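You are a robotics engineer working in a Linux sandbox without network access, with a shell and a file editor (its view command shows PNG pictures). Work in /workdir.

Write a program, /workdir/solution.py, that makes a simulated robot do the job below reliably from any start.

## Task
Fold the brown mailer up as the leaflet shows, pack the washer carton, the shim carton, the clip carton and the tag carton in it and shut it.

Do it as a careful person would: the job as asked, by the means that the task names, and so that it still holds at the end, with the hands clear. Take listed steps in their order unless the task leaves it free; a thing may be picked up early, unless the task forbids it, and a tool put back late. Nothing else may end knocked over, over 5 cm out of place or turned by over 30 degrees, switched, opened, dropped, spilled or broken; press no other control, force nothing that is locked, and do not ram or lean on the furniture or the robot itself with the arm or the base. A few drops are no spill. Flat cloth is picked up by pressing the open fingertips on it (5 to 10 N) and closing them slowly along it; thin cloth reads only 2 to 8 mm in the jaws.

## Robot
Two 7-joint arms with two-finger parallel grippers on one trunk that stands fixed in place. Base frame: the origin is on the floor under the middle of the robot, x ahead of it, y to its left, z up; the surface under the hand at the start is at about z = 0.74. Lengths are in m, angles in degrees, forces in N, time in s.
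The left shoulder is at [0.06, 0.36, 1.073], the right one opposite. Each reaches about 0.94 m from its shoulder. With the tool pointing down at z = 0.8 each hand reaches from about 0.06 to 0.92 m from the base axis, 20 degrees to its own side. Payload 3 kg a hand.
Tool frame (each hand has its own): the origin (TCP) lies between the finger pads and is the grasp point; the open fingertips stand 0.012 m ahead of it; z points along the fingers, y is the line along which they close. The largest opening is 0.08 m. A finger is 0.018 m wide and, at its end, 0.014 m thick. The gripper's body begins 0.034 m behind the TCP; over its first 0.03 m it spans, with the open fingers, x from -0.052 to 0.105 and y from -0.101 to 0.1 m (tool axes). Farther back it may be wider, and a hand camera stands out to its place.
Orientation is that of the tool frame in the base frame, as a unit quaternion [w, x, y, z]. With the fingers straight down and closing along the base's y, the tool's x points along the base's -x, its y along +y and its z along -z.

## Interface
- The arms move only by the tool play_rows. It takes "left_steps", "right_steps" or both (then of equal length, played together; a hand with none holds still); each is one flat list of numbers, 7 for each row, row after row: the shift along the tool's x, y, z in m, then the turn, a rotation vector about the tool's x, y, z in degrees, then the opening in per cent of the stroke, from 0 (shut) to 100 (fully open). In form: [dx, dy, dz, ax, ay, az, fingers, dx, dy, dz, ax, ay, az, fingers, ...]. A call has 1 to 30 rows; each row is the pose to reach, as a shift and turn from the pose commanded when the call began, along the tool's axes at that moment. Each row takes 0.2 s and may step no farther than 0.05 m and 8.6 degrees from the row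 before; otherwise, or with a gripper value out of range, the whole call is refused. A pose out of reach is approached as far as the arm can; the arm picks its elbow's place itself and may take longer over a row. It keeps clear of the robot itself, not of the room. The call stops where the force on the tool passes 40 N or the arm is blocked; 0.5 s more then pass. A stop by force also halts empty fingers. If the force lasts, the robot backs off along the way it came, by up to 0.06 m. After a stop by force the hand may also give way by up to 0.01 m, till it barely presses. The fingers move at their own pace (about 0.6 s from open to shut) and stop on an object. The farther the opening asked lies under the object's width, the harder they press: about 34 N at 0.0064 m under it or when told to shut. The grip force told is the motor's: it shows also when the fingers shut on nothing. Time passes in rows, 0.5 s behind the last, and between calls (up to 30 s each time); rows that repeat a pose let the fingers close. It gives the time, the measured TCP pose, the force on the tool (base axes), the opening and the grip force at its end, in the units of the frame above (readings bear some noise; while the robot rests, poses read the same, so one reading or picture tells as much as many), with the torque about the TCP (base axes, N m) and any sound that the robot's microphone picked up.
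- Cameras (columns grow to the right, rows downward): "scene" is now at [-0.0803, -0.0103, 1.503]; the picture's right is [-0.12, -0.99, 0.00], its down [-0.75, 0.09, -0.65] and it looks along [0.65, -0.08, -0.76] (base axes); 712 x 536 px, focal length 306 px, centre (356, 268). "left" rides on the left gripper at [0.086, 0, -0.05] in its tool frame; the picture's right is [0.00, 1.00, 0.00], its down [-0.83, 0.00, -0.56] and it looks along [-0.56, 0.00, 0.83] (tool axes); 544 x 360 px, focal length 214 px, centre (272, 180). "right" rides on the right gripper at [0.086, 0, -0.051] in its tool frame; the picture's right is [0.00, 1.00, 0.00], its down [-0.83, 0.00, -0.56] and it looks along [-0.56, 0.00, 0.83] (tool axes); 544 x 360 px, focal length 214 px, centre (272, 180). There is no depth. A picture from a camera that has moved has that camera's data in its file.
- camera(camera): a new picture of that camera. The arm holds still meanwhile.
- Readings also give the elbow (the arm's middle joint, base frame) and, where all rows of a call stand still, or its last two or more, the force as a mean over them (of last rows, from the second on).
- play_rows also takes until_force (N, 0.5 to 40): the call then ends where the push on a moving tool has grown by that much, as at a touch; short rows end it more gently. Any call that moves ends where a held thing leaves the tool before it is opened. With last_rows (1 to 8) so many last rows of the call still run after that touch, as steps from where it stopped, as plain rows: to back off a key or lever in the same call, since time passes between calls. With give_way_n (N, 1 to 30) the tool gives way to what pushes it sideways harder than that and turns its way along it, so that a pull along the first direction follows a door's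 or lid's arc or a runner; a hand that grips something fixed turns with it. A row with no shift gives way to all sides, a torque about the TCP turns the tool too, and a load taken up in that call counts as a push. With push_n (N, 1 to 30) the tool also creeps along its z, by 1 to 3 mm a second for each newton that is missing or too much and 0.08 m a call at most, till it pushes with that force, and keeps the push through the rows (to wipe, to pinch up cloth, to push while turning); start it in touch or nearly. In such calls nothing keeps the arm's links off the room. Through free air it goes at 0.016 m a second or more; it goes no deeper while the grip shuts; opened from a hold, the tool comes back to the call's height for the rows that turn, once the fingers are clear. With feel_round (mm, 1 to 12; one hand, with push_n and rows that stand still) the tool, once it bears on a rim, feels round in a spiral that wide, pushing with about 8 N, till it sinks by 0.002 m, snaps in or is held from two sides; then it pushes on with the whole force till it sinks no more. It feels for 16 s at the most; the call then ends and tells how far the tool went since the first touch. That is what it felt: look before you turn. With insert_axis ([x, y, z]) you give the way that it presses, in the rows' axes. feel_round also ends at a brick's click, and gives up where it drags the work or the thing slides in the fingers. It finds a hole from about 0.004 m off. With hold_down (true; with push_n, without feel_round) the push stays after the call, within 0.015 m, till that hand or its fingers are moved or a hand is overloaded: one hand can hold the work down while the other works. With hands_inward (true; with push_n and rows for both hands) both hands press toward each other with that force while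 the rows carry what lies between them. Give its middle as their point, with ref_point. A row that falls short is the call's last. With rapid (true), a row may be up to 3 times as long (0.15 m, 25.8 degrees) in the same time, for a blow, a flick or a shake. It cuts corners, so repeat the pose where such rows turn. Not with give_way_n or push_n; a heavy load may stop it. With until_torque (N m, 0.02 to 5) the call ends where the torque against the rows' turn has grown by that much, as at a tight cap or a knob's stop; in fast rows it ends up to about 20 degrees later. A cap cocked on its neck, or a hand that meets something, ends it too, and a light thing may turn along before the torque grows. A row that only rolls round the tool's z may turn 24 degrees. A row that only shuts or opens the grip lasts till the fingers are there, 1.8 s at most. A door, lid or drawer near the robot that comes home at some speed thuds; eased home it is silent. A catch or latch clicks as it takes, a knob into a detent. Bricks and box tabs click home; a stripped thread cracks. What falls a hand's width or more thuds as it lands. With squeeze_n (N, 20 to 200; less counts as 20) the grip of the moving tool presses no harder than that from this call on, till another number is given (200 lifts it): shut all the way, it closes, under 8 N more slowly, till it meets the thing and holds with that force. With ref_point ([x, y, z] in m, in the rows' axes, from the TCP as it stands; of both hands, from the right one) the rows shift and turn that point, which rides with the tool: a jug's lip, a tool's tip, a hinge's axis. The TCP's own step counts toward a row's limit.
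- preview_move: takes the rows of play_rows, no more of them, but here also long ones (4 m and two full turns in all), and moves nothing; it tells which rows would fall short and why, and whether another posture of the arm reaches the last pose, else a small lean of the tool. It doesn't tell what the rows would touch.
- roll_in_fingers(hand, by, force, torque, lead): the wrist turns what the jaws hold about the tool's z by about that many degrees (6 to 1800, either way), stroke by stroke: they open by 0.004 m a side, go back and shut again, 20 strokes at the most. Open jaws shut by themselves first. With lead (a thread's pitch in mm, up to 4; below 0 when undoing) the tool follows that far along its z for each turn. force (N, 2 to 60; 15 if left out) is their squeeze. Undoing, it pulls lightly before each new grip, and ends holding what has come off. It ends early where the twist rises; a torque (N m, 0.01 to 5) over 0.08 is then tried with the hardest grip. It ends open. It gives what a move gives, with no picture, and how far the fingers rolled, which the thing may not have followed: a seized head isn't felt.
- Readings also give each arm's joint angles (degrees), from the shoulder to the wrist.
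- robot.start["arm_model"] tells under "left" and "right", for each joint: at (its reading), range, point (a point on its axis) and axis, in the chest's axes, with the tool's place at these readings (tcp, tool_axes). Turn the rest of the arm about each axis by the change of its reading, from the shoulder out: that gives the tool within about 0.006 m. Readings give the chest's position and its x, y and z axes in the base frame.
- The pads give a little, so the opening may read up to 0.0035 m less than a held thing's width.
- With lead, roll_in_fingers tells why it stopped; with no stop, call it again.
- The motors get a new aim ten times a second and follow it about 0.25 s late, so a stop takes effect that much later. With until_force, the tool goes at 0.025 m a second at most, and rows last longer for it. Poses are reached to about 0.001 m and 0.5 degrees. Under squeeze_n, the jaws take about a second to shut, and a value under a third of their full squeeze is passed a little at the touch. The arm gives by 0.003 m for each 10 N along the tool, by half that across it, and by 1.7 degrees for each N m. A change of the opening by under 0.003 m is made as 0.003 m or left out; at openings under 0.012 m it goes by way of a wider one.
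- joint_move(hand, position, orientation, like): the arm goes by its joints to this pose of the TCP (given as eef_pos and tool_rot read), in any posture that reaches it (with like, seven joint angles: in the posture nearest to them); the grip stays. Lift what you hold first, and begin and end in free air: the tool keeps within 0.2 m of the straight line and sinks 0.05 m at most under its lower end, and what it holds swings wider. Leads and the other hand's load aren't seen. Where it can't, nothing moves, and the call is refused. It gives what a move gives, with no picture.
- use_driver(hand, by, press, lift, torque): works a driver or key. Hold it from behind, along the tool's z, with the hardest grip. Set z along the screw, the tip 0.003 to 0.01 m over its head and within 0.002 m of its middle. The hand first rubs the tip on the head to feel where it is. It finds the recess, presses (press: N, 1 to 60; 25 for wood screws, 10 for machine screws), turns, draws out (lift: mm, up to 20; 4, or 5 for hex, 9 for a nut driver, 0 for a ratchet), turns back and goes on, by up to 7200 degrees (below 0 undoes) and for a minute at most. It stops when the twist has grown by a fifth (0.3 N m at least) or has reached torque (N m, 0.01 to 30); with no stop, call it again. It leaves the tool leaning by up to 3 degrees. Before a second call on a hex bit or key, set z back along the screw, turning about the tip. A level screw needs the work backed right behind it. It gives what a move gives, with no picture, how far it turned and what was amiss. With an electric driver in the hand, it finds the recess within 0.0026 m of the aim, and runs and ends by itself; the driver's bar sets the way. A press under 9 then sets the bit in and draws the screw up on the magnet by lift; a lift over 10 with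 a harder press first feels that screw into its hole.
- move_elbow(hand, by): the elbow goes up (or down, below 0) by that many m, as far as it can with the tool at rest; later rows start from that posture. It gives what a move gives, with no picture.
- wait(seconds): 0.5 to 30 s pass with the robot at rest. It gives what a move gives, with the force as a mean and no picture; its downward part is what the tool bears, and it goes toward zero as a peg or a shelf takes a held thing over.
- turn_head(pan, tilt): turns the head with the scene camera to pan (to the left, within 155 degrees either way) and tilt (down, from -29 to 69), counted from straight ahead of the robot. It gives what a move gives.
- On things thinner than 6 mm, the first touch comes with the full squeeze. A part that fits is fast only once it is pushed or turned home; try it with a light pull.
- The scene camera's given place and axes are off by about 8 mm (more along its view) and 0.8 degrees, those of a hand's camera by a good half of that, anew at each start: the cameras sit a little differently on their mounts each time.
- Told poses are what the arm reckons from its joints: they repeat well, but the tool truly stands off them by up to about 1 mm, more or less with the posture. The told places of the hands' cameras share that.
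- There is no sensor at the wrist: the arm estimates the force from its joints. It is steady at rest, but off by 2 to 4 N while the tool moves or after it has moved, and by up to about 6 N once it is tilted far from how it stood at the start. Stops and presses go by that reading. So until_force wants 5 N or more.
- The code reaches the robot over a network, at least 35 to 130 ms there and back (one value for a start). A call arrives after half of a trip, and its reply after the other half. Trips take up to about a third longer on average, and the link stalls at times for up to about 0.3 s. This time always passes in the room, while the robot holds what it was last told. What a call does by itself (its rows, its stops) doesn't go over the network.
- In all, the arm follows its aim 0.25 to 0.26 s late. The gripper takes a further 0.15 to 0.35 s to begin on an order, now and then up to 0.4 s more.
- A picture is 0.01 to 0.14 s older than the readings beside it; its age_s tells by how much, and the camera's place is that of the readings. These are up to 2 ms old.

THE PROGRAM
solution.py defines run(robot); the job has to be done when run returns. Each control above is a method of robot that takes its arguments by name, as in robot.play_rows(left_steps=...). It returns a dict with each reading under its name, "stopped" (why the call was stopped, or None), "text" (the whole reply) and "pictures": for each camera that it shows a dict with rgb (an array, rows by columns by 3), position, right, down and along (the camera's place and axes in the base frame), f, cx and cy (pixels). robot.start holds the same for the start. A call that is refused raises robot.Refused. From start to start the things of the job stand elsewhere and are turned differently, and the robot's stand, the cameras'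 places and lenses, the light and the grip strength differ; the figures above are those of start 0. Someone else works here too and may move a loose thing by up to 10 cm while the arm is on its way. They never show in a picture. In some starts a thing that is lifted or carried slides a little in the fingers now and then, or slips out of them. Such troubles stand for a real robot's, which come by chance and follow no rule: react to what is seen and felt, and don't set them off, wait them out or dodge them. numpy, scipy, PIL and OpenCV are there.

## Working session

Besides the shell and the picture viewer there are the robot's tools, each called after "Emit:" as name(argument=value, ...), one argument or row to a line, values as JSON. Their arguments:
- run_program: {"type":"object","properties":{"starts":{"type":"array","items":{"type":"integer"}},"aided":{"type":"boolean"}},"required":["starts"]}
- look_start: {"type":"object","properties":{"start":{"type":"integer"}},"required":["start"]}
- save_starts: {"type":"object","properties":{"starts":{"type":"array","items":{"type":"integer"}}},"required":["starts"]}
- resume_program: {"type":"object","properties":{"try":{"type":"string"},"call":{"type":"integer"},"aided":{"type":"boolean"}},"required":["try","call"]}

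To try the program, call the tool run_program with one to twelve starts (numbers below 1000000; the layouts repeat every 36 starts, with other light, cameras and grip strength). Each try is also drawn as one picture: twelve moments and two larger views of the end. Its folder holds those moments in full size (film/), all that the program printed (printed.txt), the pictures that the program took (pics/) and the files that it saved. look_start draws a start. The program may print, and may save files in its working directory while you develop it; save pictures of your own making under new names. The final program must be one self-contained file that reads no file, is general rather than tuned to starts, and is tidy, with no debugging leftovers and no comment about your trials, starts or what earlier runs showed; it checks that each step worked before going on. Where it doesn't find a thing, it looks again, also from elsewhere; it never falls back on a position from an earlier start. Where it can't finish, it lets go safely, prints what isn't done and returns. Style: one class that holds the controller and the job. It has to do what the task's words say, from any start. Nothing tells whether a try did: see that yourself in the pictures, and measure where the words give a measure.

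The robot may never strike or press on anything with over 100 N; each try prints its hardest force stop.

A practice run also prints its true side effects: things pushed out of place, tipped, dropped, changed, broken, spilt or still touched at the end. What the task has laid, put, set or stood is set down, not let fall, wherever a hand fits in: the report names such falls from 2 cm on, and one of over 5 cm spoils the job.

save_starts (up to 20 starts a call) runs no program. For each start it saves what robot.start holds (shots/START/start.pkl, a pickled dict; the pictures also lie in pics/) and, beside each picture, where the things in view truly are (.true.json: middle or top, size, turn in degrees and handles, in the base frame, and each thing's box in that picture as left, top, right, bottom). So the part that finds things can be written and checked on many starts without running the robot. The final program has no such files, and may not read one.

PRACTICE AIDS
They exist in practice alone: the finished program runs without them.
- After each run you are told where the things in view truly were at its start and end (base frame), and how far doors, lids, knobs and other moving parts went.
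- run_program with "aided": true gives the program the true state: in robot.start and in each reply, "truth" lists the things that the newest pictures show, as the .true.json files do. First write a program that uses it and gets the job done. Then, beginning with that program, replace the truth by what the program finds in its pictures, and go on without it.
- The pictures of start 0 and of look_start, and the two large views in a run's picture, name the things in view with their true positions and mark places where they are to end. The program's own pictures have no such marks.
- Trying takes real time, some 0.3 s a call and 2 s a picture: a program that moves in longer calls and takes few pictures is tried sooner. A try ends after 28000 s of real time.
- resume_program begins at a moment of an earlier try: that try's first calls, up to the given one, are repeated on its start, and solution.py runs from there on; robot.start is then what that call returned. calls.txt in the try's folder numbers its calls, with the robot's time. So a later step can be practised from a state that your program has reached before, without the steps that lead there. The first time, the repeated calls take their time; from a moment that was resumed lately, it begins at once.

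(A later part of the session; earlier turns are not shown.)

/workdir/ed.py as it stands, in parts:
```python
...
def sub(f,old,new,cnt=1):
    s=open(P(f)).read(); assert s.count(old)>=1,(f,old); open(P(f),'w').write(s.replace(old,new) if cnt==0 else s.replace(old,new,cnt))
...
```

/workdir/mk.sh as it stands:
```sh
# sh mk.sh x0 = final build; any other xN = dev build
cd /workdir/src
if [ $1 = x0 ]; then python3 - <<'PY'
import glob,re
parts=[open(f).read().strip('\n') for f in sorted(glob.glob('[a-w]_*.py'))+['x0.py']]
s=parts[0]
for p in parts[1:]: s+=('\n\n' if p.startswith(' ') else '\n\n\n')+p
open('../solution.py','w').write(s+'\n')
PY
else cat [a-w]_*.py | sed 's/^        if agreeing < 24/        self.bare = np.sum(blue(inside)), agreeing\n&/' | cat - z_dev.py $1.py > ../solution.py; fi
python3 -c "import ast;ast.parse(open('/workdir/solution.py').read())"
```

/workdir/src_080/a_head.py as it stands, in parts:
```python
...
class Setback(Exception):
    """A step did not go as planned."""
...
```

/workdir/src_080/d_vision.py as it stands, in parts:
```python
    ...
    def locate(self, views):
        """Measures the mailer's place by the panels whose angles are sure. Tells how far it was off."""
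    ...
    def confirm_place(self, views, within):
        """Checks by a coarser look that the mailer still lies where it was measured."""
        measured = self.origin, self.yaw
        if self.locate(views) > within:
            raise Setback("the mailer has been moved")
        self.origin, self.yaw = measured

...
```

```bash
cd /workdir; python3 - <<'E'
from ed import *
sub('d_vision.py','''        measured = self.origin, self.yaw
        if self.locate(views) > within:
            raise Setback("the mailer has been moved")
        self.origin, self.yaw = measured''','''        measured = self.origin, self.yaw, self.hold
        if self.locate(views) > within:
            raise Setback("the mailer has been moved")
        self.origin, self.yaw, self.hold = measured''')
E
cat ed.py; sed -n 80,92p src/d_vision.py; cat src/a_head.py src/i_job.py src/x0.py
```

```text
def P(f): return '/workdir/src/'+f+('' if f.endswith('.py') else '.py')
def sub(f,old,new,cnt=1):
    s=open(P(f)).read(); assert s.count(old)>=1,(f,old); open(P(f),'w').write(s.replace(old,new) if cnt==0 else s.replace(old,new,cnt))
def cut(f,a,b,new):
    s=open(P(f)).read(); i=s.index(a); k=s.index(b,i) if b else len(s); open(P(f),'w').write(s[:i]+new+s[k:])
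            u, v, w = self.local(self.measured(self.hold[0]).p)
            self.hold = (self.hold[0], u, np.hypot(v + FLOOR, w - SKIN) - 0.3)
        return np.linalg.norm(self.origin - origin) + 2 * abs(wrap(self.yaw - yaw))

    def confirm_place(self, views, within):
        """Checks by a coarser look that the mailer still lies where it was measured."""
        measured = self.origin, self.yaw, self.hold
        if self.locate(views) > within:
            raise Setback("the mailer has been moved")
        self.origin, self.yaw, self.hold = measured

    def inspect(self, side):
        """Looks down at the mailer from one side."""
"""Folds a roll-end mailer from its flat blank, packs four cartons in it and shuts it.

Lengths are in mm and angles in degrees. The mailer's frame has its origin on the table under
the middle of the floor panel, u to the right, v toward the lid and w up. A side is +1 for the
right hand and the right half of the mailer, -1 for the left.
"""
from collections import namedtuple
from contextlib import suppress
from functools import partial
from itertools import product

import cv2
import numpy as np
from scipy.optimize import least_squares, minimize
from scipy.spatial.transform import Rotation

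Pose = namedtuple("Pose", "p R gap")
Panel = namedtuple("Panel", "parent pivot axis corners outward")
View = namedtuple("View", "camera eye axes focal centre tones")
Carton = namedtuple("Carton", "p yaw size")
Grip = namedtuple("Grip", "side heading offset tilt width")

LEFT, RIGHT = -1, 1
HAND = {LEFT: "left", RIGHT: "right"}
X, Y, Z = np.eye(3)
TABLE = 740.0
STROKE = 80.0
TIP = np.array([0.0, 0.0, 12.0])
TCP = np.zeros(3)
SHOULDER = np.array([60.0, 360.0, 1073.0])
REACH = 780.0
LENS = np.array([86.0, 0.0, -50.0])

# How far off a hand camera's and the head camera's mount may be: three shifts, three turns.
CAMERAS = ("scene", "left", "right")
MOUNT_SPREAD = ([4, 4, 8, 0.5, 0.5, 0.5], [8, 8, 20, 0.8, 0.8, 0.8])

# Tones are log(red / blue) and log(green^2 / (red blue)), counted from those of the card.
BLUE = -0.69
WHITE = (-0.35, -0.08)
EDGE_WEIGHTS = np.array([4.0, 2.0, 6.0])
# A carton's colour: the span of directions from white in those two tones, and the least distance.
HUES = {"washer": (-14, 8, 0.55), "shim": (70, 130, 0.3), "clip": (-62, -20, 0.35), "tag": (23, 55, 0.55)}

# The table's map: rows run ahead, columns to the left.
CELL = 4.0
MAP = np.stack(np.meshgrid(np.arange(200, 1040, CELL), np.arange(-760, 760, CELL), [TABLE], indexing="ij"), -1)[:, :, 0]

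# The mailer: half the card's thickness, half the floor's depth, wall height, lid length.
SKIN, FLOOR, WALL, LID = 1.5, 59.0, 63.0, 115.0
# Each carton's place in the box: the hand's u and v, and how far the carton juts out toward the lid.
SLOTS = ((-35, 8, 13), (-35, -26, 4), (35, 8, 13), (35, -26, 4))
LABEL = np.array([53.0, 25.0, 18.0])
STANCES = np.array([[62.0, 36.0, 18.0], [62.0, 18.0, 36.0]])

# Joint angles that choose the arm's posture for each kind of work; both arms read alike.
POSTURE = {
    "rest": [-3, -22, 5, 152, 2, 48, 2],
    "down": [25, 15, 4, 125, 0, 45, 28],
    "across": [35, 20, 4, 125, 0, 40, -52],
    "fork": [45, 28, 5, 142, -118, 42, 75],
    "flank": [2, 25, 2, 125, 85, 70, 22],
    "flap": [5, 32, 2, 115, 80, 68, 45],
    "wall": [35, 17, 6, 149, -6, 15, -43],
    "clamp": [23, 19, 4, 140, 88, 34, -145],
}


class Setback(Exception):
    """A step did not go as planned."""


class Blocked(Setback):
    """A carried thing met something on its way down."""


def unit(vector):
    return np.asarray(vector, float) / np.linalg.norm(vector)


def cos_sin(angle):
    return np.cos(np.radians(angle)), np.sin(np.radians(angle))


def ray(angle):
    """The direction in the mailer's v-w plane that is raised from +v by this angle."""
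    return np.array([0.0, *cos_sin(angle)])


def turn(axis, angle):
    return Rotation.from_rotvec(np.radians(angle) * np.asarray(axis, float)).as_matrix()


def wrap(angle, period=360.0):
    return (angle + period / 2) % period - period / 2


def frame(z, x):
    """The tool axes with this z and with x as near to the given one as can be."""
    z = unit(z)
    x = unit(x - z * np.dot(x, z))
    return np.column_stack([x, np.cross(z, x), z])


def inward(side, tilt):
    """The direction that points down and, by the tilt, toward the mailer's middle from a side."""
    c, s = cos_sin(tilt)
    return np.array([-side * s, 0.0, -c])


def span(side, points):
    """The level distance of points from an arm's shoulder."""
    return np.linalg.norm((points - SHOULDER * (1, -side, 1))[..., :2], axis=-1)


def shifted(pose, by=TCP, gap=None):
    return Pose(pose.p + by, pose.R, pose.gap if gap is None else gap)


def on_lid(lean, u, along, inside=0.0):
    """A point given along and under the lid of the erected box, the lid at this angle from +v."""
    return np.array([u, FLOOR, WALL + SKIN]) + along * ray(lean) + inside * ray(lean + 90)


    # ------------------------------------------------------------------ the stages of the job
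    # Each stage looks first, does what is missing, and tells whether it has been seen to be complete.

    def bring_blank(self):
        """Clears the way and slides the blank to where its front wall hangs over the table's edge."""
        self.survey()
        target = np.array([self.edge + 90, self.bench, TABLE])
        room = painted([[target + (v, u, 0) for u in (-wide, wide) for v in (-150, deep)]
                        for wide, deep in ((345, -55), (300, 175), (160, 245), (110, 330))], 6)
        swept = []
        for share in np.linspace(0, 1, 16):
            origin, yaw = self.origin + share * (target - self.origin), self.yaw + share * wrap(-90 - self.yaw)
            swept += outlines(FLAT, origin, yaw)
            swept.append(origin + np.array([(u, v, 0) for u in (-195, 195) for v in (-90, 90)]) @ turn(Z, yaw).T)
        self.clear_away(painted(swept, 8), room)
        self.rest()
        self.slide_blank(target, -90.0)
        self.clear_away(room, room)
        return True

    def front_wall(self):
        """Folds the front wall well past upright and keeps hold of it."""
        if not self.hold and self.fold["front"] < 25:
            self.fold["front"] = 0.0
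            self.size_up()
            if abs(self.origin[0] - self.edge - 90) > 6 or abs(wrap(self.yaw + 90)) > 3:
                self.bring_blank()
                return False
            self.fork_front()
        self.hold_front(LEFT)
        self.turn_front(126)
        self.wait(8)
        self.check_pinch(LEFT, "front wall")
        return True

    def back_wall(self):
        self.hold_front(LEFT)
        self.turn_front(80)
        if self.fold["back"]:
            self.carry_to(self.edge + 90)
            if self.read_folds(self.size_up(RIGHT), {"back": range(0, 98, 3), "lid": range(-33, 7, 3)}) >= 80:
                return True
        self.raise_back()
        self.crease_back()
        return False

    def present(self, side):
        """Has the other hand hold the box at the working place, ready for this one. Gives this one's views."""
        self.hold_front(-side)
        self.turn_front(90)
        views = self.size_up(side)
        if abs(self.origin[0] - self.edge - 90) + 5 * abs(wrap(self.yaw + 90)) < 10:
            return views
        self.carry_to(self.edge + 90)
        return self.size_up(side)

    def ears(self, side):
        views = self.present(side)
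        pending = [end for end, name in ((1, "back ear"), (-1, "front ear"))
                   if self.read_folds(views, {part(name, side): range(-60, 120, 3)}) < 78]
        for end in pending:
            self.fold_ear(side, end)
        self.sounds = ""
        return not pending

    def side_wall(self, side):
        self.hold_front(-side)
        self.turn_front(90)
        if self.fold[part("side", side)] < 30:
            self.present(side)
            self.raise_side(side)
            self.check_pinch(-side, "front wall")
        if self.read_folds([self.inspect(side), self.look("scene")], {part("side", side): range(0, 95, 3)}) < 30:
            return False
        self.roll_side(side)
        if not self.lock_side(side):
            return False
        self.fold["back"] = 90.0
        self.locked += ["front", "back", part("side", side), part("rim", side)]
        return True

    def free_box(self):
        """Lets go of the erected box and measures it and its lid. Gives the views."""
        self.let_go_front()
        views = self.size_up()
        self.read_folds(views, {"lid": np.arange(-50, 93, 1.5)})
        return views

    def stand_back(self):
        self.free_box()
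        self.rest()
        return True

    def packing(self, name):
        """Lays a carton in the box, where they lie in two rows of two."""
        u, v, offset = SLOTS[self.slot % len(SLOTS)]
        grip = self.carton_grip(name, 0, offset)
        if self.boxed(name):
            self.search_carton(name)
        elif self.far(name) or grip.tilt or self.under_hand(name, grip, 12, grip.width / 2 + 24) > 1:
            box = painted([self.world([(u, v, 0) for u in (-230, 230) for v in (-110, 500)])])
            self.park(name, box, box)
        else:
            self.stow(name, grip, u, v)
        if not self.boxed(name):
            return False
        del self.cartons[name]
        self.slot += 1
        return True

    def centred_box(self):
        """Measures the box and, while it is open, brings it back if it has strayed. Gives the views."""
        views, place = self.free_box(), np.array([self.edge + 95, self.bench, TABLE])
        in_place = np.linalg.norm(self.origin - place) < 30 and abs(wrap(self.yaw + 90)) < 6
        if in_place or self.fold["lid"] > 20:
            return views
        self.slide_box(place)
        return self.free_box()

    def tuck_flap(self):
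        if self.read_folds(self.centred_box(), {"tuck": range(-15, 120, 3)}) > 48:
            return True
        self.hold_wall(LEFT)
        self.fold_tuck(RIGHT)
        self.leave_wall(LEFT)
        return False

    def wings(self):
        views = self.centred_box()
        for side in (RIGHT, LEFT):
            if self.read_folds(views, {part("wing", side): range(-15, 125, 3)}) < 84:
                self.hold_wall(-side)
                self.fold_wing(side)
                self.leave_wall(-side)
                return False
        return True

    def closing(self):
        self.centred_box()
        self.clamp(LEFT)
        if self.fold["lid"] < -3:
            self.stand_lid(RIGHT)
            self.read_folds([self.inspect(RIGHT)], {"lid": np.arange(-30, 40, 1.5)})
        self.shut_lid(RIGHT)
        self.move({LEFT: shifted(self.goal[LEFT], self.axes @ (-40, 0, 60))})
        self.free_box()
        return self.fold["lid"] > 84 and self.is_shut()

    # ------------------------------------------------------------------ the job

    def recover(self):
        """Gets the hands free after a setback and finds the mailer anew."""
        for side in HAND:
            if not self.hold or side != self.hold[0]:
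                self.withdraw(side)
        if self.hold:
            with suppress(Setback):
                self.reseat_front()
                self.confirm_place([self.inspect(-self.hold[0])], 25)
                return
            self.let_go_front()
        self.find_mailer()
        if self.fold["front"] > 25:
            self.size_up()

    def persist(self, stage):
        """Repeats a stage till it is complete. Tells whether it got so far."""
        upset = False
        for _ in range(9):
            try:
                if upset:
                    self.recover()
                upset = False
                if stage():
                    return True
            except Setback as setback:
                print("Setback:", setback)
                upset = True
        return False

    def stages(self):
        return [
            ("bringing the blank to the table's edge", self.bring_blank),
            ("folding up the front wall", self.front_wall),
            ("folding up the back wall", self.back_wall),
            ("folding in the right ears", partial(self.ears, RIGHT)),
            ("locking the right side wall", partial(self.side_wall, RIGHT)),
            ("folding in the left ears", partial(self.ears, LEFT)),
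            ("locking the left side wall", partial(self.side_wall, LEFT)),
            ("letting go of the box", self.stand_back),
            *((f"packing the {name} carton", partial(self.packing, name)) for name in HUES),
            ("folding the tuck flap", self.tuck_flap),
            ("folding the lid's wings", self.wings),
            ("shutting the lid", self.closing)]

    def work(self, stages):
        while stages and self.persist(stages[0][1]):
            del stages[0]
        for side in HAND:
            with suppress(Setback):
                if stages:
                    self.withdraw(side)
                self.rest(side)
        print("Not done: " + "; ".join(name for name, _ in stages) if stages else "The mailer is packed and shut.")


def run(robot):
    job = MailerJob(robot)
    job.work(job.stages())
```

```bash
cd /workdir; cat src/b_model.py src/c_motion.py
```

```text
def part(name, side):
    return name + ("+" if side > 0 else "-")


def die_line():
    """The panels of the blank: each with its parent, its crease and its convex outline."""
    def whole(*half):
        return [*half, *((-u, v) for u, v in reversed(half))]

    cuts = {
        "floor": (None, (0, 0), Y, whole((98, -59), (98, 59))),
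        "front": ("floor", (0, -59), -Y, whole((95, -122), (95, -59))),
        "back": ("floor", (0, 59), Y, whole((95, 59), (95, 122))),
        "lid": ("back", (0, 122), Y, whole((87, 122), (87, 237))),
        "tuck": ("lid", (0, 237), Y, whole((82, 237), (82, 272), (79, 281), (72, 288), (62, 291.5))),
    }
    ear = [(95, 62), (148.5, 62), (148.5, 103), (123, 117.5), (95, 119.5)]
    wing = [(87, 123), (97, 125.5), (107, 131), (118, 141), (130, 155.5), (139.5, 171.5), (139.5, 209.5), (87, 228)]
    tab = [(227.5, 19), (231, 22), (231, 39), (227.5, 42)]
    for side in HAND:
        for name, parent, crease, outline in (
                ("front ear", "front", 95, [(u, -v) for u, v in ear]),
                ("back ear", "back", 95, ear),
                ("wing", "lid", 87, wing),
                ("side", "floor", 98, [(98, -60), (161, -60), (161, 60), (98, 60)]),
                ("rim", part("side", side), 161, [(161, -56), (168, -56), (168, 56), (161, 56)]),
                ("lining", part("rim", side), 168, [(168, -56), (227.5, -53), (227.5, 53), (168, 56)]),
                ("front tab", part("lining", side), 227.5, [(u, -v) for u, v in tab]),
                ("back tab", part("lining", side), 227.5, tab)):
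            cuts[part(name, side)] = (parent, (side * crease, 0), side * X, [(side * u, v) for u, v in outline])
    panels = {}
    for name, (parent, crease, reach, outline) in cuts.items():
        corners = np.column_stack([outline, np.full(len(outline), SKIN)])
        runs = np.roll(corners, -1, axis=0) - corners
        outward = np.cross(runs, Z) / np.linalg.norm(runs, axis=1, keepdims=True)
        outward *= np.sign(outward[0] @ (corners[0] - corners.mean(axis=0)))
        panels[name] = Panel(parent, np.array([*crease, SKIN]), np.cross(reach, Z), corners, outward)
    return panels


PANELS = die_line()
FLAT = dict.fromkeys(PANELS, 0.0)


def lineage(name):
    """A panel and those that it hangs on, down to the floor."""
    return [name, *lineage(PANELS[name].parent)] if name else []


def placings(fold):
    """Turn and shift of each panel, from the flat blank to the mailer with these crease angles."""
    placed = {}
    for name, panel in PANELS.items():
        R, t = placed.get(panel.parent, (np.eye(3), np.zeros(3)))
        spin = turn(panel.axis, fold[name])
        placed[name] = R @ spin, t + R @ (panel.pivot - spin @ panel.pivot)
    return placed


def rim_points(name, pitch=5.0):
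    """Points round a panel on both of its faces, with the normals of the cut and of the face there."""
    panel, found = PANELS[name], []
    for a, b, outward in zip(panel.corners, np.roll(panel.corners, -1, axis=0), panel.outward):
        count = int(np.linalg.norm(b - a) / pitch)
        found += [(a + (i + 1) / (count + 1) * (b - a) + SKIN * face, outward, face)
                  for i in range(count) for face in (Z, -Z)]
    return np.array(found).transpose(1, 0, 2)


RIMS = {name: rim_points(name) for name in PANELS}


def first_card(eye, points, placed, skip=None):
    """How far along the way from the eye to each point the first panel lies (1 is at the point)."""
    first = np.full(len(points), np.inf)
    for name, panel in PANELS.items():
        if name == skip:
            continue
        R, t = placed[name]
        start, ways = (eye - t) @ R, (points - eye) @ R
        share = (SKIN - start[2]) / np.where(np.abs(ways[:, 2]) < 1e-9, 1e-9, ways[:, 2])
        beyond = (start + share[:, None] * ways) @ panel.outward.T - np.sum(panel.corners * panel.outward, axis=1)
        first = np.where((share > 0) & (beyond.max(axis=1) < 1), np.minimum(first, share), first)
    return first


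def contour(name, eye, placed):
    """The points of a panel's rim that bound it as seen from the eye, and the way out of it at each."""
    R, t = placed[name]
    points, cuts, faces = RIMS[name]
    sight = points - (eye - t) @ R
    bounding = np.sum(sight * cuts, axis=1) * np.sum(sight * faces, axis=1) < 0
    out = np.cross(sight, np.cross(cuts, faces))
    out *= (np.sign(np.sum(out * (cuts + faces), axis=1)) / np.linalg.norm(out, axis=1))[:, None]
    return points[bounding] @ R.T + t, out[bounding] @ R.T


def silhouette(eye, fold, panels):
    """The points where the mailer's outline stands against its background, and the way out at each."""
    placed = placings(fold)
    points, out = map(np.concatenate, zip(*(contour(name, eye, placed) for name in panels)))
    clear = np.isinf(first_card(eye, points + 2.5 * out, placed))
    clear &= np.isinf(first_card(eye, points + 6 * out, placed))
    return points[clear], out[clear]


def visible_contour(eye, placed, panels):
    """The points of these panels' rims that the eye sees and that no other panel continues."""
    found = []
    for name in panels:
        points, out = contour(name, eye, placed)
        seen = (first_card(eye, points, placed, name) > 1) & (first_card(eye, points + 3 * out, placed, name) > 1.03)
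        found.append((points[seen], out[seen]))
    return map(np.concatenate, zip(*found))


def project(view, points):
    local = (points - view.eye) @ view.axes
    return view.centre + view.focal * local[..., :2] / np.maximum(local[..., 2:], 1.0)


def cast(view, pixels, height):
    """Where the rays of these pixels meet a level plane."""
    rays = np.concatenate([(pixels - view.centre) / view.focal, np.ones_like(pixels[..., :1])], -1) @ view.axes.T
    return view.eye + rays * (height - view.eye[2]) / np.minimum(rays[..., 2:], -1e-3)


def sample(image, pixels):
    """The image's values at a two-dimensional array of pixel positions; NaN outside it."""
    pixels = np.clip(pixels, -50, 5000).astype(np.float32)
    return cv2.remap(image, pixels[..., 0], pixels[..., 1], cv2.INTER_LINEAR,
                     borderMode=cv2.BORDER_CONSTANT, borderValue=(np.nan,) * 4)


def remounted(view, error):
    """The view with its camera shifted and turned in its own axes."""
    return view._replace(eye=view.eye + view.axes @ error[:3], axes=view.axes @ turn(error[3:], 1))


def cuboid(carton):
    """The eight corners of a carton; its place is the middle of its underside."""
    signs = np.array([(a, b, c) for a in (-0.5, 0.5) for b in (-0.5, 0.5) for c in (0, 1)])
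    return carton.p + (signs * carton.size) @ turn(Z, carton.yaw).T


def coloured(tones, name, strength=1.0):
    warmth, green = tones[..., 0] - WHITE[0], tones[..., 1] - WHITE[1]
    low, high, least = HUES[name]
    hue = np.degrees(np.arctan2(green, warmth))
    return (low < hue) & (hue < high) & (np.hypot(warmth, green) > least * strength) & (tones[..., 2] > 3)


def blue(tones):
    return (np.abs(tones[..., 0] - BLUE) < 0.2) & (np.abs(tones[..., 1] + 0.07) < 0.2)


def pale(tones):
    near = np.linalg.norm(tones[..., :2] - WHITE, axis=2) < 0.17
    return cv2.morphologyEx(near.astype(np.uint8), cv2.MORPH_OPEN, np.ones((3, 3), np.uint8)) > 0


def blob_hulls(own, label):
    """The outline of each patch of a colour, once alone and once with the pale parts that it touches."""
    for mask in (own, own | label):
        count, blobs = cv2.connectedComponents(cv2.dilate(mask.astype(np.uint8), np.ones((5, 5), np.uint8)))
        for blob in np.flatnonzero(np.bincount(blobs[own], minlength=count) > 30):
            pixels = np.argwhere((blobs == blob) & mask)[:, None, ::-1] + 0.6 * np.array([X, -X, Y, -Y])[:, :2]
            yield cv2.convexHull(pixels.reshape(-1, 2).astype(np.float32))


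def fit_cuboid(view, hull, start):
    """Shifts and turns a carton till its picture covers the outline. Tells the overlap and the carton."""
    def placed(values):
        return start._replace(p=np.array([*values[:2], start.p[2]]), yaw=values[2])

    def mismatch(values):
        model = cv2.convexHull(project(view, cuboid(placed(values))).astype(np.float32))
        shared = cv2.intersectConvexConvex(hull, model)[0]
        return -shared / (cv2.contourArea(hull) + cv2.contourArea(model) - shared)

    first = min(((*start.p[:2], start.yaw + extra) for extra in range(0, 180, 30)), key=mismatch)
    simplex = first + np.vstack([np.zeros(3), np.diag([4, 4, 10])])
    fit = minimize(mismatch, first, method="Nelder-Mead", options={"initial_simplex": simplex, "xatol": 0.1})
    return -fit.fun, placed(fit.x)


def coloured_border(view, carton, labelled):
    """Points on a carton's outline and on its label's, and the step in the picture toward its colour at each."""
    points, steps = [], []
    rings = [(cuboid(carton), 2.0), (cuboid(carton._replace(size=LABEL))[1::2], -2.0)]
    for corners, inwards in rings[:1 + labelled]:
        ring = corners[cv2.convexHull(project(view, corners).astype(np.float32), returnPoints=False)[:, 0]]
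        for a, b in zip(ring, np.roll(ring, -1, axis=0)):
            count, run = int(np.linalg.norm(b - a) / 4), unit(project(view, b) - project(view, a))
            points += list(np.linspace(a, b, count + 2)[1:-1])
            steps += [inwards * np.array([-run[1], run[0]])] * count
    return np.array(points), np.array(steps)


def fit_border(view, tinge, carton, labelled):
    """Shifts and turns a carton onto the edges of its colour. Tells the share found, less a doubt, and the carton."""
    for shift, swivel, count in ((18, 15, 23), (2, 2, 9)):
        points, steps = coloured_border(view, carton, labelled)
        shifts = np.array([(x, y, 0) for x, y in product(np.linspace(-shift, shift, count), repeat=2)])
        yaws = np.linspace(-swivel, swivel, 11)
        scores = []
        for yaw in yaws:
            pixels = project(view, (points - carton.p) @ turn(Z, yaw).T + carton.p + shifts[:, None])
            rise = np.nan_to_num(sample(tinge, pixels + steps) - sample(tinge, pixels - steps))
            scores.append(np.tanh(rise / 0.15).mean(axis=1))
        score = np.max(scores)
        best, spot = np.nonzero(np.array(scores) >= score - 0.02)
        carton = carton._replace(p=carton.p + shifts[spot].mean(axis=0), yaw=carton.yaw + yaws[best].mean())
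    return score - (0.0 if labelled else 0.2), carton


def trace_carton(name, view, carton):
    """The best fit of a carton near its expected place: label up, label down or on its side."""
    tinge = view.tones[..., :2] @ np.float32(cos_sin(np.mean(HUES[name][:2])))
    return max((fit_border(view, tinge, carton._replace(size=STANCES[stance]), labelled)
                for stance, labelled in ((0, True), (0, False), (1, False))), key=lambda fit: fit[0])


def painted(shapes, margin=0.0):
    """The cells of the table's map that these convex shapes cover, widened by a margin."""
    covered = np.zeros(MAP.shape[:2], np.uint8)
    for shape in shapes:
        cells = (np.asarray(shape)[:, 1::-1] - MAP[0, 0, 1::-1]) / CELL
        cv2.fillConvexPoly(covered, cv2.convexHull(np.round(8 * cells).astype(np.int32)), 1, shift=3)
    return cv2.distanceTransform(1 - covered, cv2.DIST_L2, 5) <= margin / CELL


def widened(cells, ahead, aside):
    kernel = np.ones((2 * int(ahead / CELL) + 1, 2 * int(aside / CELL) + 1), np.uint8)
    return cv2.dilate(cells.astype(np.uint8), kernel) > 0


def outlines(fold, origin, yaw):
    """The corners of every panel, for a mailer at this place."""
    return [origin + (PANELS[name].corners @ R.T + t) @ turn(Z, yaw).T for name, (R, t) in placings(fold).items()]


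def shadow(view, points):
    """The spots of the table that these points hide in a view."""
    return cast(view, project(view, points), TABLE)


class MailerJob:
    def __init__(self, robot):
        self.robot = robot
        self.reading = robot.start
        self.sounds = ""
        self.goal = {side: self.measured(side) for side in HAND}
        self.origin, self.yaw = np.array([600.0, 0.0, TABLE]), -90.0
        self.fold = dict(FLAT)
        self.hold = None
        self.edge = self.left = self.bench = self.free = None
        self.mount = {camera: np.zeros(6) for camera in CAMERAS}
        self.tint = {camera: np.array([0.43, 0.11, 0.0]) for camera in CAMERAS}
        self.cartons = {}
        self.slot = 0
        self.locked = []

    # ------------------------------------------------------------------ moving

    def measured(self, side):
        hand = HAND[side]
        w, x, y, z = self.reading[hand + "_tool_rot"]
        return Pose(1000 * np.array(self.reading[hand + "_eef_pos"]),
                    Rotation.from_quat([x, y, z, w]).as_matrix(),
                    min(STROKE, 1000 * self.reading[hand + "_gripper_width"]))

    def force(self, side):
        return np.array(self.reading[HAND[side] + "_wrist_force"])

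    def call(self, control, **arguments):
        try:
            reply = getattr(self.robot, control)(**arguments)
        except self.robot.Refused as refusal:
            raise Setback(f"{control} was refused: {refusal}") from None
        self.reading = {**self.reading, **reply}
        self.sounds += str(reply.get("heard") or "")
        return reply

    def wait(self, seconds):
        self.call("wait", seconds=seconds)

    def adopt(self, sides):
        """After a stop the robot counts its rows from where the hands stand."""
        for side in sides:
            self.goal[side] = shifted(self.measured(side), gap=self.goal[side].gap)

    def rows(self, ways, step, twist):
        """Cuts the hands' ways into rows that bring them to their way points together."""
        rows = []
        last = {side: self.goal[side] for side in ways}
        for i in range(max(map(len, ways.values()))):
            aim = {side: way[min(i, len(way) - 1)] for side, way in ways.items()}
            spin = {side: Rotation.from_matrix(last[side].R.T @ aim[side].R).as_rotvec(degrees=True)
                    for side in ways}
            need = max(max(np.linalg.norm(aim[side].p - last[side].p) / step,
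                           np.linalg.norm(spin[side]) / twist) for side in ways)
            count = max(1, int(np.ceil(need - 1e-6)))
            for share in np.arange(1, count + 1) / count:
                rows.append({side: Pose(last[side].p + share * (aim[side].p - last[side].p),
                                        last[side].R @ turn(spin[side], share), aim[side].gap)
                             for side in ways})
            last = aim
        return rows

    def move(self, ways, step=30, twist=8, dwell=0, carrying=False, **options):
        """Moves each hand through its poses. Tells whether a touch (until_force) ended the move."""
        ways = {side: way if isinstance(way, list) else [way] for side, way in ways.items()}
        rows = self.rows(ways, step, twist)
        rows += rows[-1:] * dwell
        while rows:
            batch, rows = rows[:30], rows[30:]
            steps = {}
            for side in ways:
                p, R, _ = self.goal[side]
                steps[HAND[side] + "_steps"] = [float(value) for row in batch for value in (
                    *R.T @ (row[side].p - p) / 1000,
                    *Rotation.from_matrix(R.T @ row[side].R).as_rotvec(degrees=True),
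                    np.clip(100 * row[side].gap / STROKE, 0, 100))]
            reply = self.call("play_rows", **steps, **options)
            self.goal.update(batch[-1])
            why = str(reply["stopped"] or "")
            short = [key for key in reply if "out of reach" in key]
            if not why and not short:
                continue
            self.adopt(HAND if "limit" in why else ways)
            if "held thing" in why and not carrying:
                at = next(int(key.split()[3]) for key in reply if key.startswith("stopped in row"))
                rest = batch[at - 1:] + rows
                rows = self.rows({side: [row[side] for row in rest] for side in ways}, 50, 8.5)
            elif "until_force" in options and why and "limit" not in why:
                return True
            else:
                raise Setback(why or f"{short[0]}: {reply[short[0]]}")
        return False

    def jaws(self, side, gap, **options):
        """Opens or shuts one hand where it stands and tells the opening reached."""
        self.move({side: shifted(self.goal[side], gap=gap)}, dwell=5, **options)
        return self.measured(side).gap

    def swing(self, side, pose, posture):
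        """Takes a hand through free air to a pose, with the arm in the named posture."""
        x, y, z, w = Rotation.from_matrix(pose.R).as_quat()
        reply = self.call("joint_move", hand=HAND[side], position=[float(c) for c in pose.p / 1000],
                          orientation=[float(c) for c in (w, x, y, z)], like=POSTURE[posture])
        self.adopt([side])
        if reply["stopped"]:
            raise Setback(str(reply["stopped"]))

    def check_pinch(self, side, what, least=1.2, most=5.0):
        if not least < self.measured(side).gap < most:
            raise Setback(f"the {what} is not in the {HAND[side]} hand")

    def withdraw(self, side):
        """Lets go of whatever a hand is at and draws it out backward."""
        if self.goal[side].p[2] < TABLE + 270:
            self.jaws(side, min(STROKE, max(self.measured(side).gap + 8, 20)), squeeze_n=200)
            with suppress(Setback):
                self.move({side: shifted(self.goal[side], self.goal[side].R @ (-80 * Z))}, step=12)

    def lift_clear(self, side, height=235.0):
        """Lifts a hand straight up or, where the arm cannot do that, up and toward the middle of its reach."""
        here = self.goal[side]
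        if here.p[2] < TABLE + height - 5:
            raised = shifted(here, (TABLE + height - here.p[2]) * Z)
            try:
                self.move({side: raised}, step=40)
            except Setback:
                self.move({side: shifted(raised, 90 * np.sign(450 - raised.p[0]) * X)}, step=40)

    def rest(self, *sides):
        """Lifts the hands and parks them to the sides, out of the head camera's view."""
        for side in sides or HAND:
            here = self.goal[side]
            parked = Pose(np.array([380.0, -side * 400.0, TABLE + 310]), frame(-Z, -X), here.gap)
            if np.linalg.norm(here.p - parked.p) < 5:
                continue
            self.lift_clear(side)
            self.swing(side, parked, "rest")

    # ------------------------------------------------------------------ the mailer's frame

    @property
    def axes(self):
        return turn(Z, self.yaw)

    def local(self, point):
        return (point - self.origin) @ self.axes

    def world(self, uvw):
        return self.origin + np.asarray(uvw, float) @ self.axes.T

    def at(self, uvw, z, x, gap, point=TIP):
        """The hand pose that puts a point of the tool at uvw, all given in the mailer's frame."""
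        R = self.axes @ frame(z, x)
        return Pose(self.world(uvw) - R @ point, R, gap)
```

```bash
cd /workdir; sh mk.sh x2; cat src/x2.py; cat src/e_survey.py
```

```text
def main(j): j.work(j.stages())
    # ------------------------------------------------------------------ surveying the table

    def peek(self, side, eye, z, x, posture):
        """Takes a hand's camera to a place and looks."""
        R = frame(z, x)
        self.swing(side, Pose(np.asarray(eye) - R @ LENS, R, self.goal[side].gap), posture)
        return self.look(HAND[side])

    def match_mailer(self, view):
        """Slides and turns the mailer's outline over the table's map. Tells the best score and its place."""
        warmth, green, _ = sample(view.tones, project(view, MAP)).transpose(2, 0, 1)
        middle = (np.abs(MAP[..., 0] - 620) < 160) & (np.abs(MAP[..., 1]) < 400)
        warmth += BLUE - np.nanpercentile(warmth[middle], 20)
        card = (np.abs(warmth) < 0.25) & (np.abs(green) < 0.3)
        votes = card.astype(np.float32) - (np.abs(warmth - BLUE) < 0.2)
        row, column, half = len(MAP) // 2, len(MAP[0]) // 2, int(330 / CELL)
        yaws = range(-180, 180, 4) if self.edge is None else self.yaw + np.arange(-72, 73, 4)
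        lids = {self.fold["lid"], 55, 90} if self.fold["wing-"] > 80 else {self.fold["lid"]}
        matches = []
        for yaw, lid in product(yaws, lids):
            shapes = [shadow(view, corners) + MAP[row, column] - self.origin
                      for corners in outlines({**self.fold, "lid": lid}, self.origin, yaw)]
            pattern = 3.0 * painted(shapes) - 2.0 * painted(shapes, 24)
            pattern = pattern[row - half:row + half + 1, column - half:column + half + 1].astype(np.float32)
            scores = cv2.filter2D(votes, -1, pattern, borderType=cv2.BORDER_CONSTANT) / np.abs(pattern).sum()
            matches.append((scores.max(), MAP[np.unravel_index(scores.argmax(), scores.shape)], float(yaw)))
        return max(matches, key=lambda match: match[0])

    def find_mailer(self):
        """Looks for the mailer all over the table, turning the head if need be. Gives the view."""
        self.rest()
        for pan, tilt in ((0, 52), (20, 48), (-20, 48), (0, 40)):
            self.call("turn_head", pan=pan, tilt=tilt)
            scene = self.look("scene")
            score, origin, yaw = self.match_mailer(scene)
            if score > 0.45:
                self.origin, self.yaw = origin, yaw
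                return scene
        raise Setback("the mailer is not to be seen")

    def balance(self, view):
        """Takes the colour of the blank's floor as this camera's zero."""
        spots = self.world([[(u, v, 3) for u in range(-70, 71, 10)] for v in range(-40, 181, 10)])
        tint = np.nanmedian(sample(view.tones, project(view, spots)), axis=(0, 1)) * [1, 1, 0]
        self.tint[view.camera] = self.tint[view.camera] + np.nan_to_num(tint)
        return view._replace(tones=view.tones - np.nan_to_num(tint).astype(np.float32))

    def blue_cells(self, view, spots=MAP):
        return blue(sample(cv2.GaussianBlur(view.tones, (0, 0), 0.7), project(view, spots)))

    def front_edge(self, view, near, within):
        """How far ahead of the robot the blue table top begins."""
        xs, ys = np.arange(near - within, near + within, 0.5), self.origin[1] + np.arange(-300, 300, 4.0)
        share = self.blue_cells(view, np.stack(np.meshgrid(xs, ys, [TABLE], indexing="ij"), -1)[:, :, 0]).mean(axis=1)
        at = int(np.argmax(share[24:] - share[:-24]))
        return float(np.interp((share[at] + share[at + 24]) / 2, np.maximum.accumulate(share[at:at + 25]),
                               xs[at:at + 25]))

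    def survey(self):
        """Finds the blank, the table's edge and the cartons, and calibrates the cameras on the blank."""
        views = [self.balance(self.find_mailer())]
        self.move({side: shifted(self.goal[side], gap=STROKE) for side in HAND}, dwell=3)
        middle, edge = self.world((0, 85, 0)), self.front_edge(views[0], 420, 140) + 20
        for side in HAND:
            views.append(self.balance(self.peek(side, middle + (-210, -side * 40, 290), -Z, -X, "down")))
            views.append(self.peek(side, middle + (-30, -side * 220, 290), -Z, -side * Y, "across"))
            views.append(self.peek(side, (edge + 80, middle[1] - side * 60, TABLE + 300), -0.56 * X - 0.83 * Z, -X, "down"))
            self.rest(side)
        before = dict(self.mount)
        if min(self.fit_mailer(views, calibrate=True)) < 60:
            self.mount = before
            raise Setback("the views of the flat mailer disagree")
        views = [remounted(view, self.mount[view.camera] - before[view.camera]) for view in views]
        self.edge = np.mean([self.front_edge(view, edge, 50) for view in views[3::3]])
        self.map_table(views)

    def map_table(self, views):
        """Notes where the cartons are, which part of the table is free, and where to work."""
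        bare = self.blue_cells(views[0])
        self.left = MAP[0, bare[np.abs(MAP[:, 0, 0] - self.edge - 200) < 190].mean(axis=0) > 0.3, 1].max()
        for name in HUES:
            found = max((self.spot_carton(name, view) for view in views[1:]), key=lambda pair: pair[0])
            if found[0] < 0.75:
                self.search_carton(name)
            else:
                self.cartons[name] = found[1]
        shadows = [shadow(views[0], cuboid(carton)) for carton in self.cartons.values()]
        free = bare | painted(outlines(self.fold, self.origin, self.yaw) + shadows, 14)
        self.free = ~widened(~widened(free, 4, 4), 4, 4) & (MAP[..., 0] > self.edge + 4) & (MAP[..., 1] < self.left)

        def crowding(y):
            needed = painted([[(self.edge + ahead, y + aside) for ahead in (12, 275) for aside in (-376, 356)]])
            return np.sum(needed & ~self.free) + abs(y) / 8

        self.bench = min(range(-150, 151, 5), key=crowding)

    def spot_carton(self, name, view):
        """The best match for the named carton in a view, as a share of overlap and the carton's pose."""
        own, label = coloured(view.tones, name), pale(view.tones)
        known, best = self.cartons.get(name), (0.0, None)
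        for hull in blob_hulls(own, label):
            (x, y), sizes, angle = cv2.minAreaRect(cast(view, hull[:, 0], TABLE + 9)[:, :2].astype(np.float32))
            near = known is not None and np.hypot(*(known.p[:2] - (x, y))) < 150
            on_table = 0 < x - self.edge < 480 and -650 < y < self.left
            if not (50 < max(sizes) < 130 and min(sizes) > 16 and (on_table or near)):
                continue
            inside = cv2.fillConvexPoly(np.zeros(label.shape, np.uint8), np.round(hull).astype(np.int32), 1) > 0
            labelled = label[inside].mean() > 0.1
            if own[inside].mean() < 0.17 or not (labelled or near):
                continue
            for size in STANCES[:1] if known is None else STANCES:
                overlap, carton = fit_cuboid(view, hull, Carton(np.array([x, y, TABLE]), angle, size))
                overlap -= 0.06 * (not labelled)
                if overlap > best[0]:
                    best = overlap, carton
        return best

    def note_carton(self, name, view):
        """Notes where a carton lies if this view shows it. Tells whether it does."""
        overlap, carton = self.spot_carton(name, view)
        if overlap > 0.7:
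            self.cartons[name] = carton
        return overlap > 0.7

    def search_carton(self, name):
        """Looks in the box, then over the table from one place after another, till the carton is found."""
        known = self.cartons.get(name)
        if self.locked and self.lies_inside(name):
            self.cartons[name] = known._replace(p=self.origin)
            return
        places = [(self.edge + ahead, aside) for ahead in (120, 300) for aside in (260, -260, 80, -80, 420, -420)]
        if known is not None:
            places.sort(key=lambda place: np.hypot(*(known.p[:2] - place)))
            places.insert(0, known.p[:2])
        for x, y in places:
            side = LEFT if y > 0 else RIGHT
            self.rest(-side)
            self.lift_clear(side, 290)
            eye = (np.clip(x - 130, 300, 660), y, TABLE + 340)
            if self.note_carton(name, self.peek(side, eye, -Z, -X, "down")):
                return
        raise Setback(f"the {name} carton is not to be seen")
```

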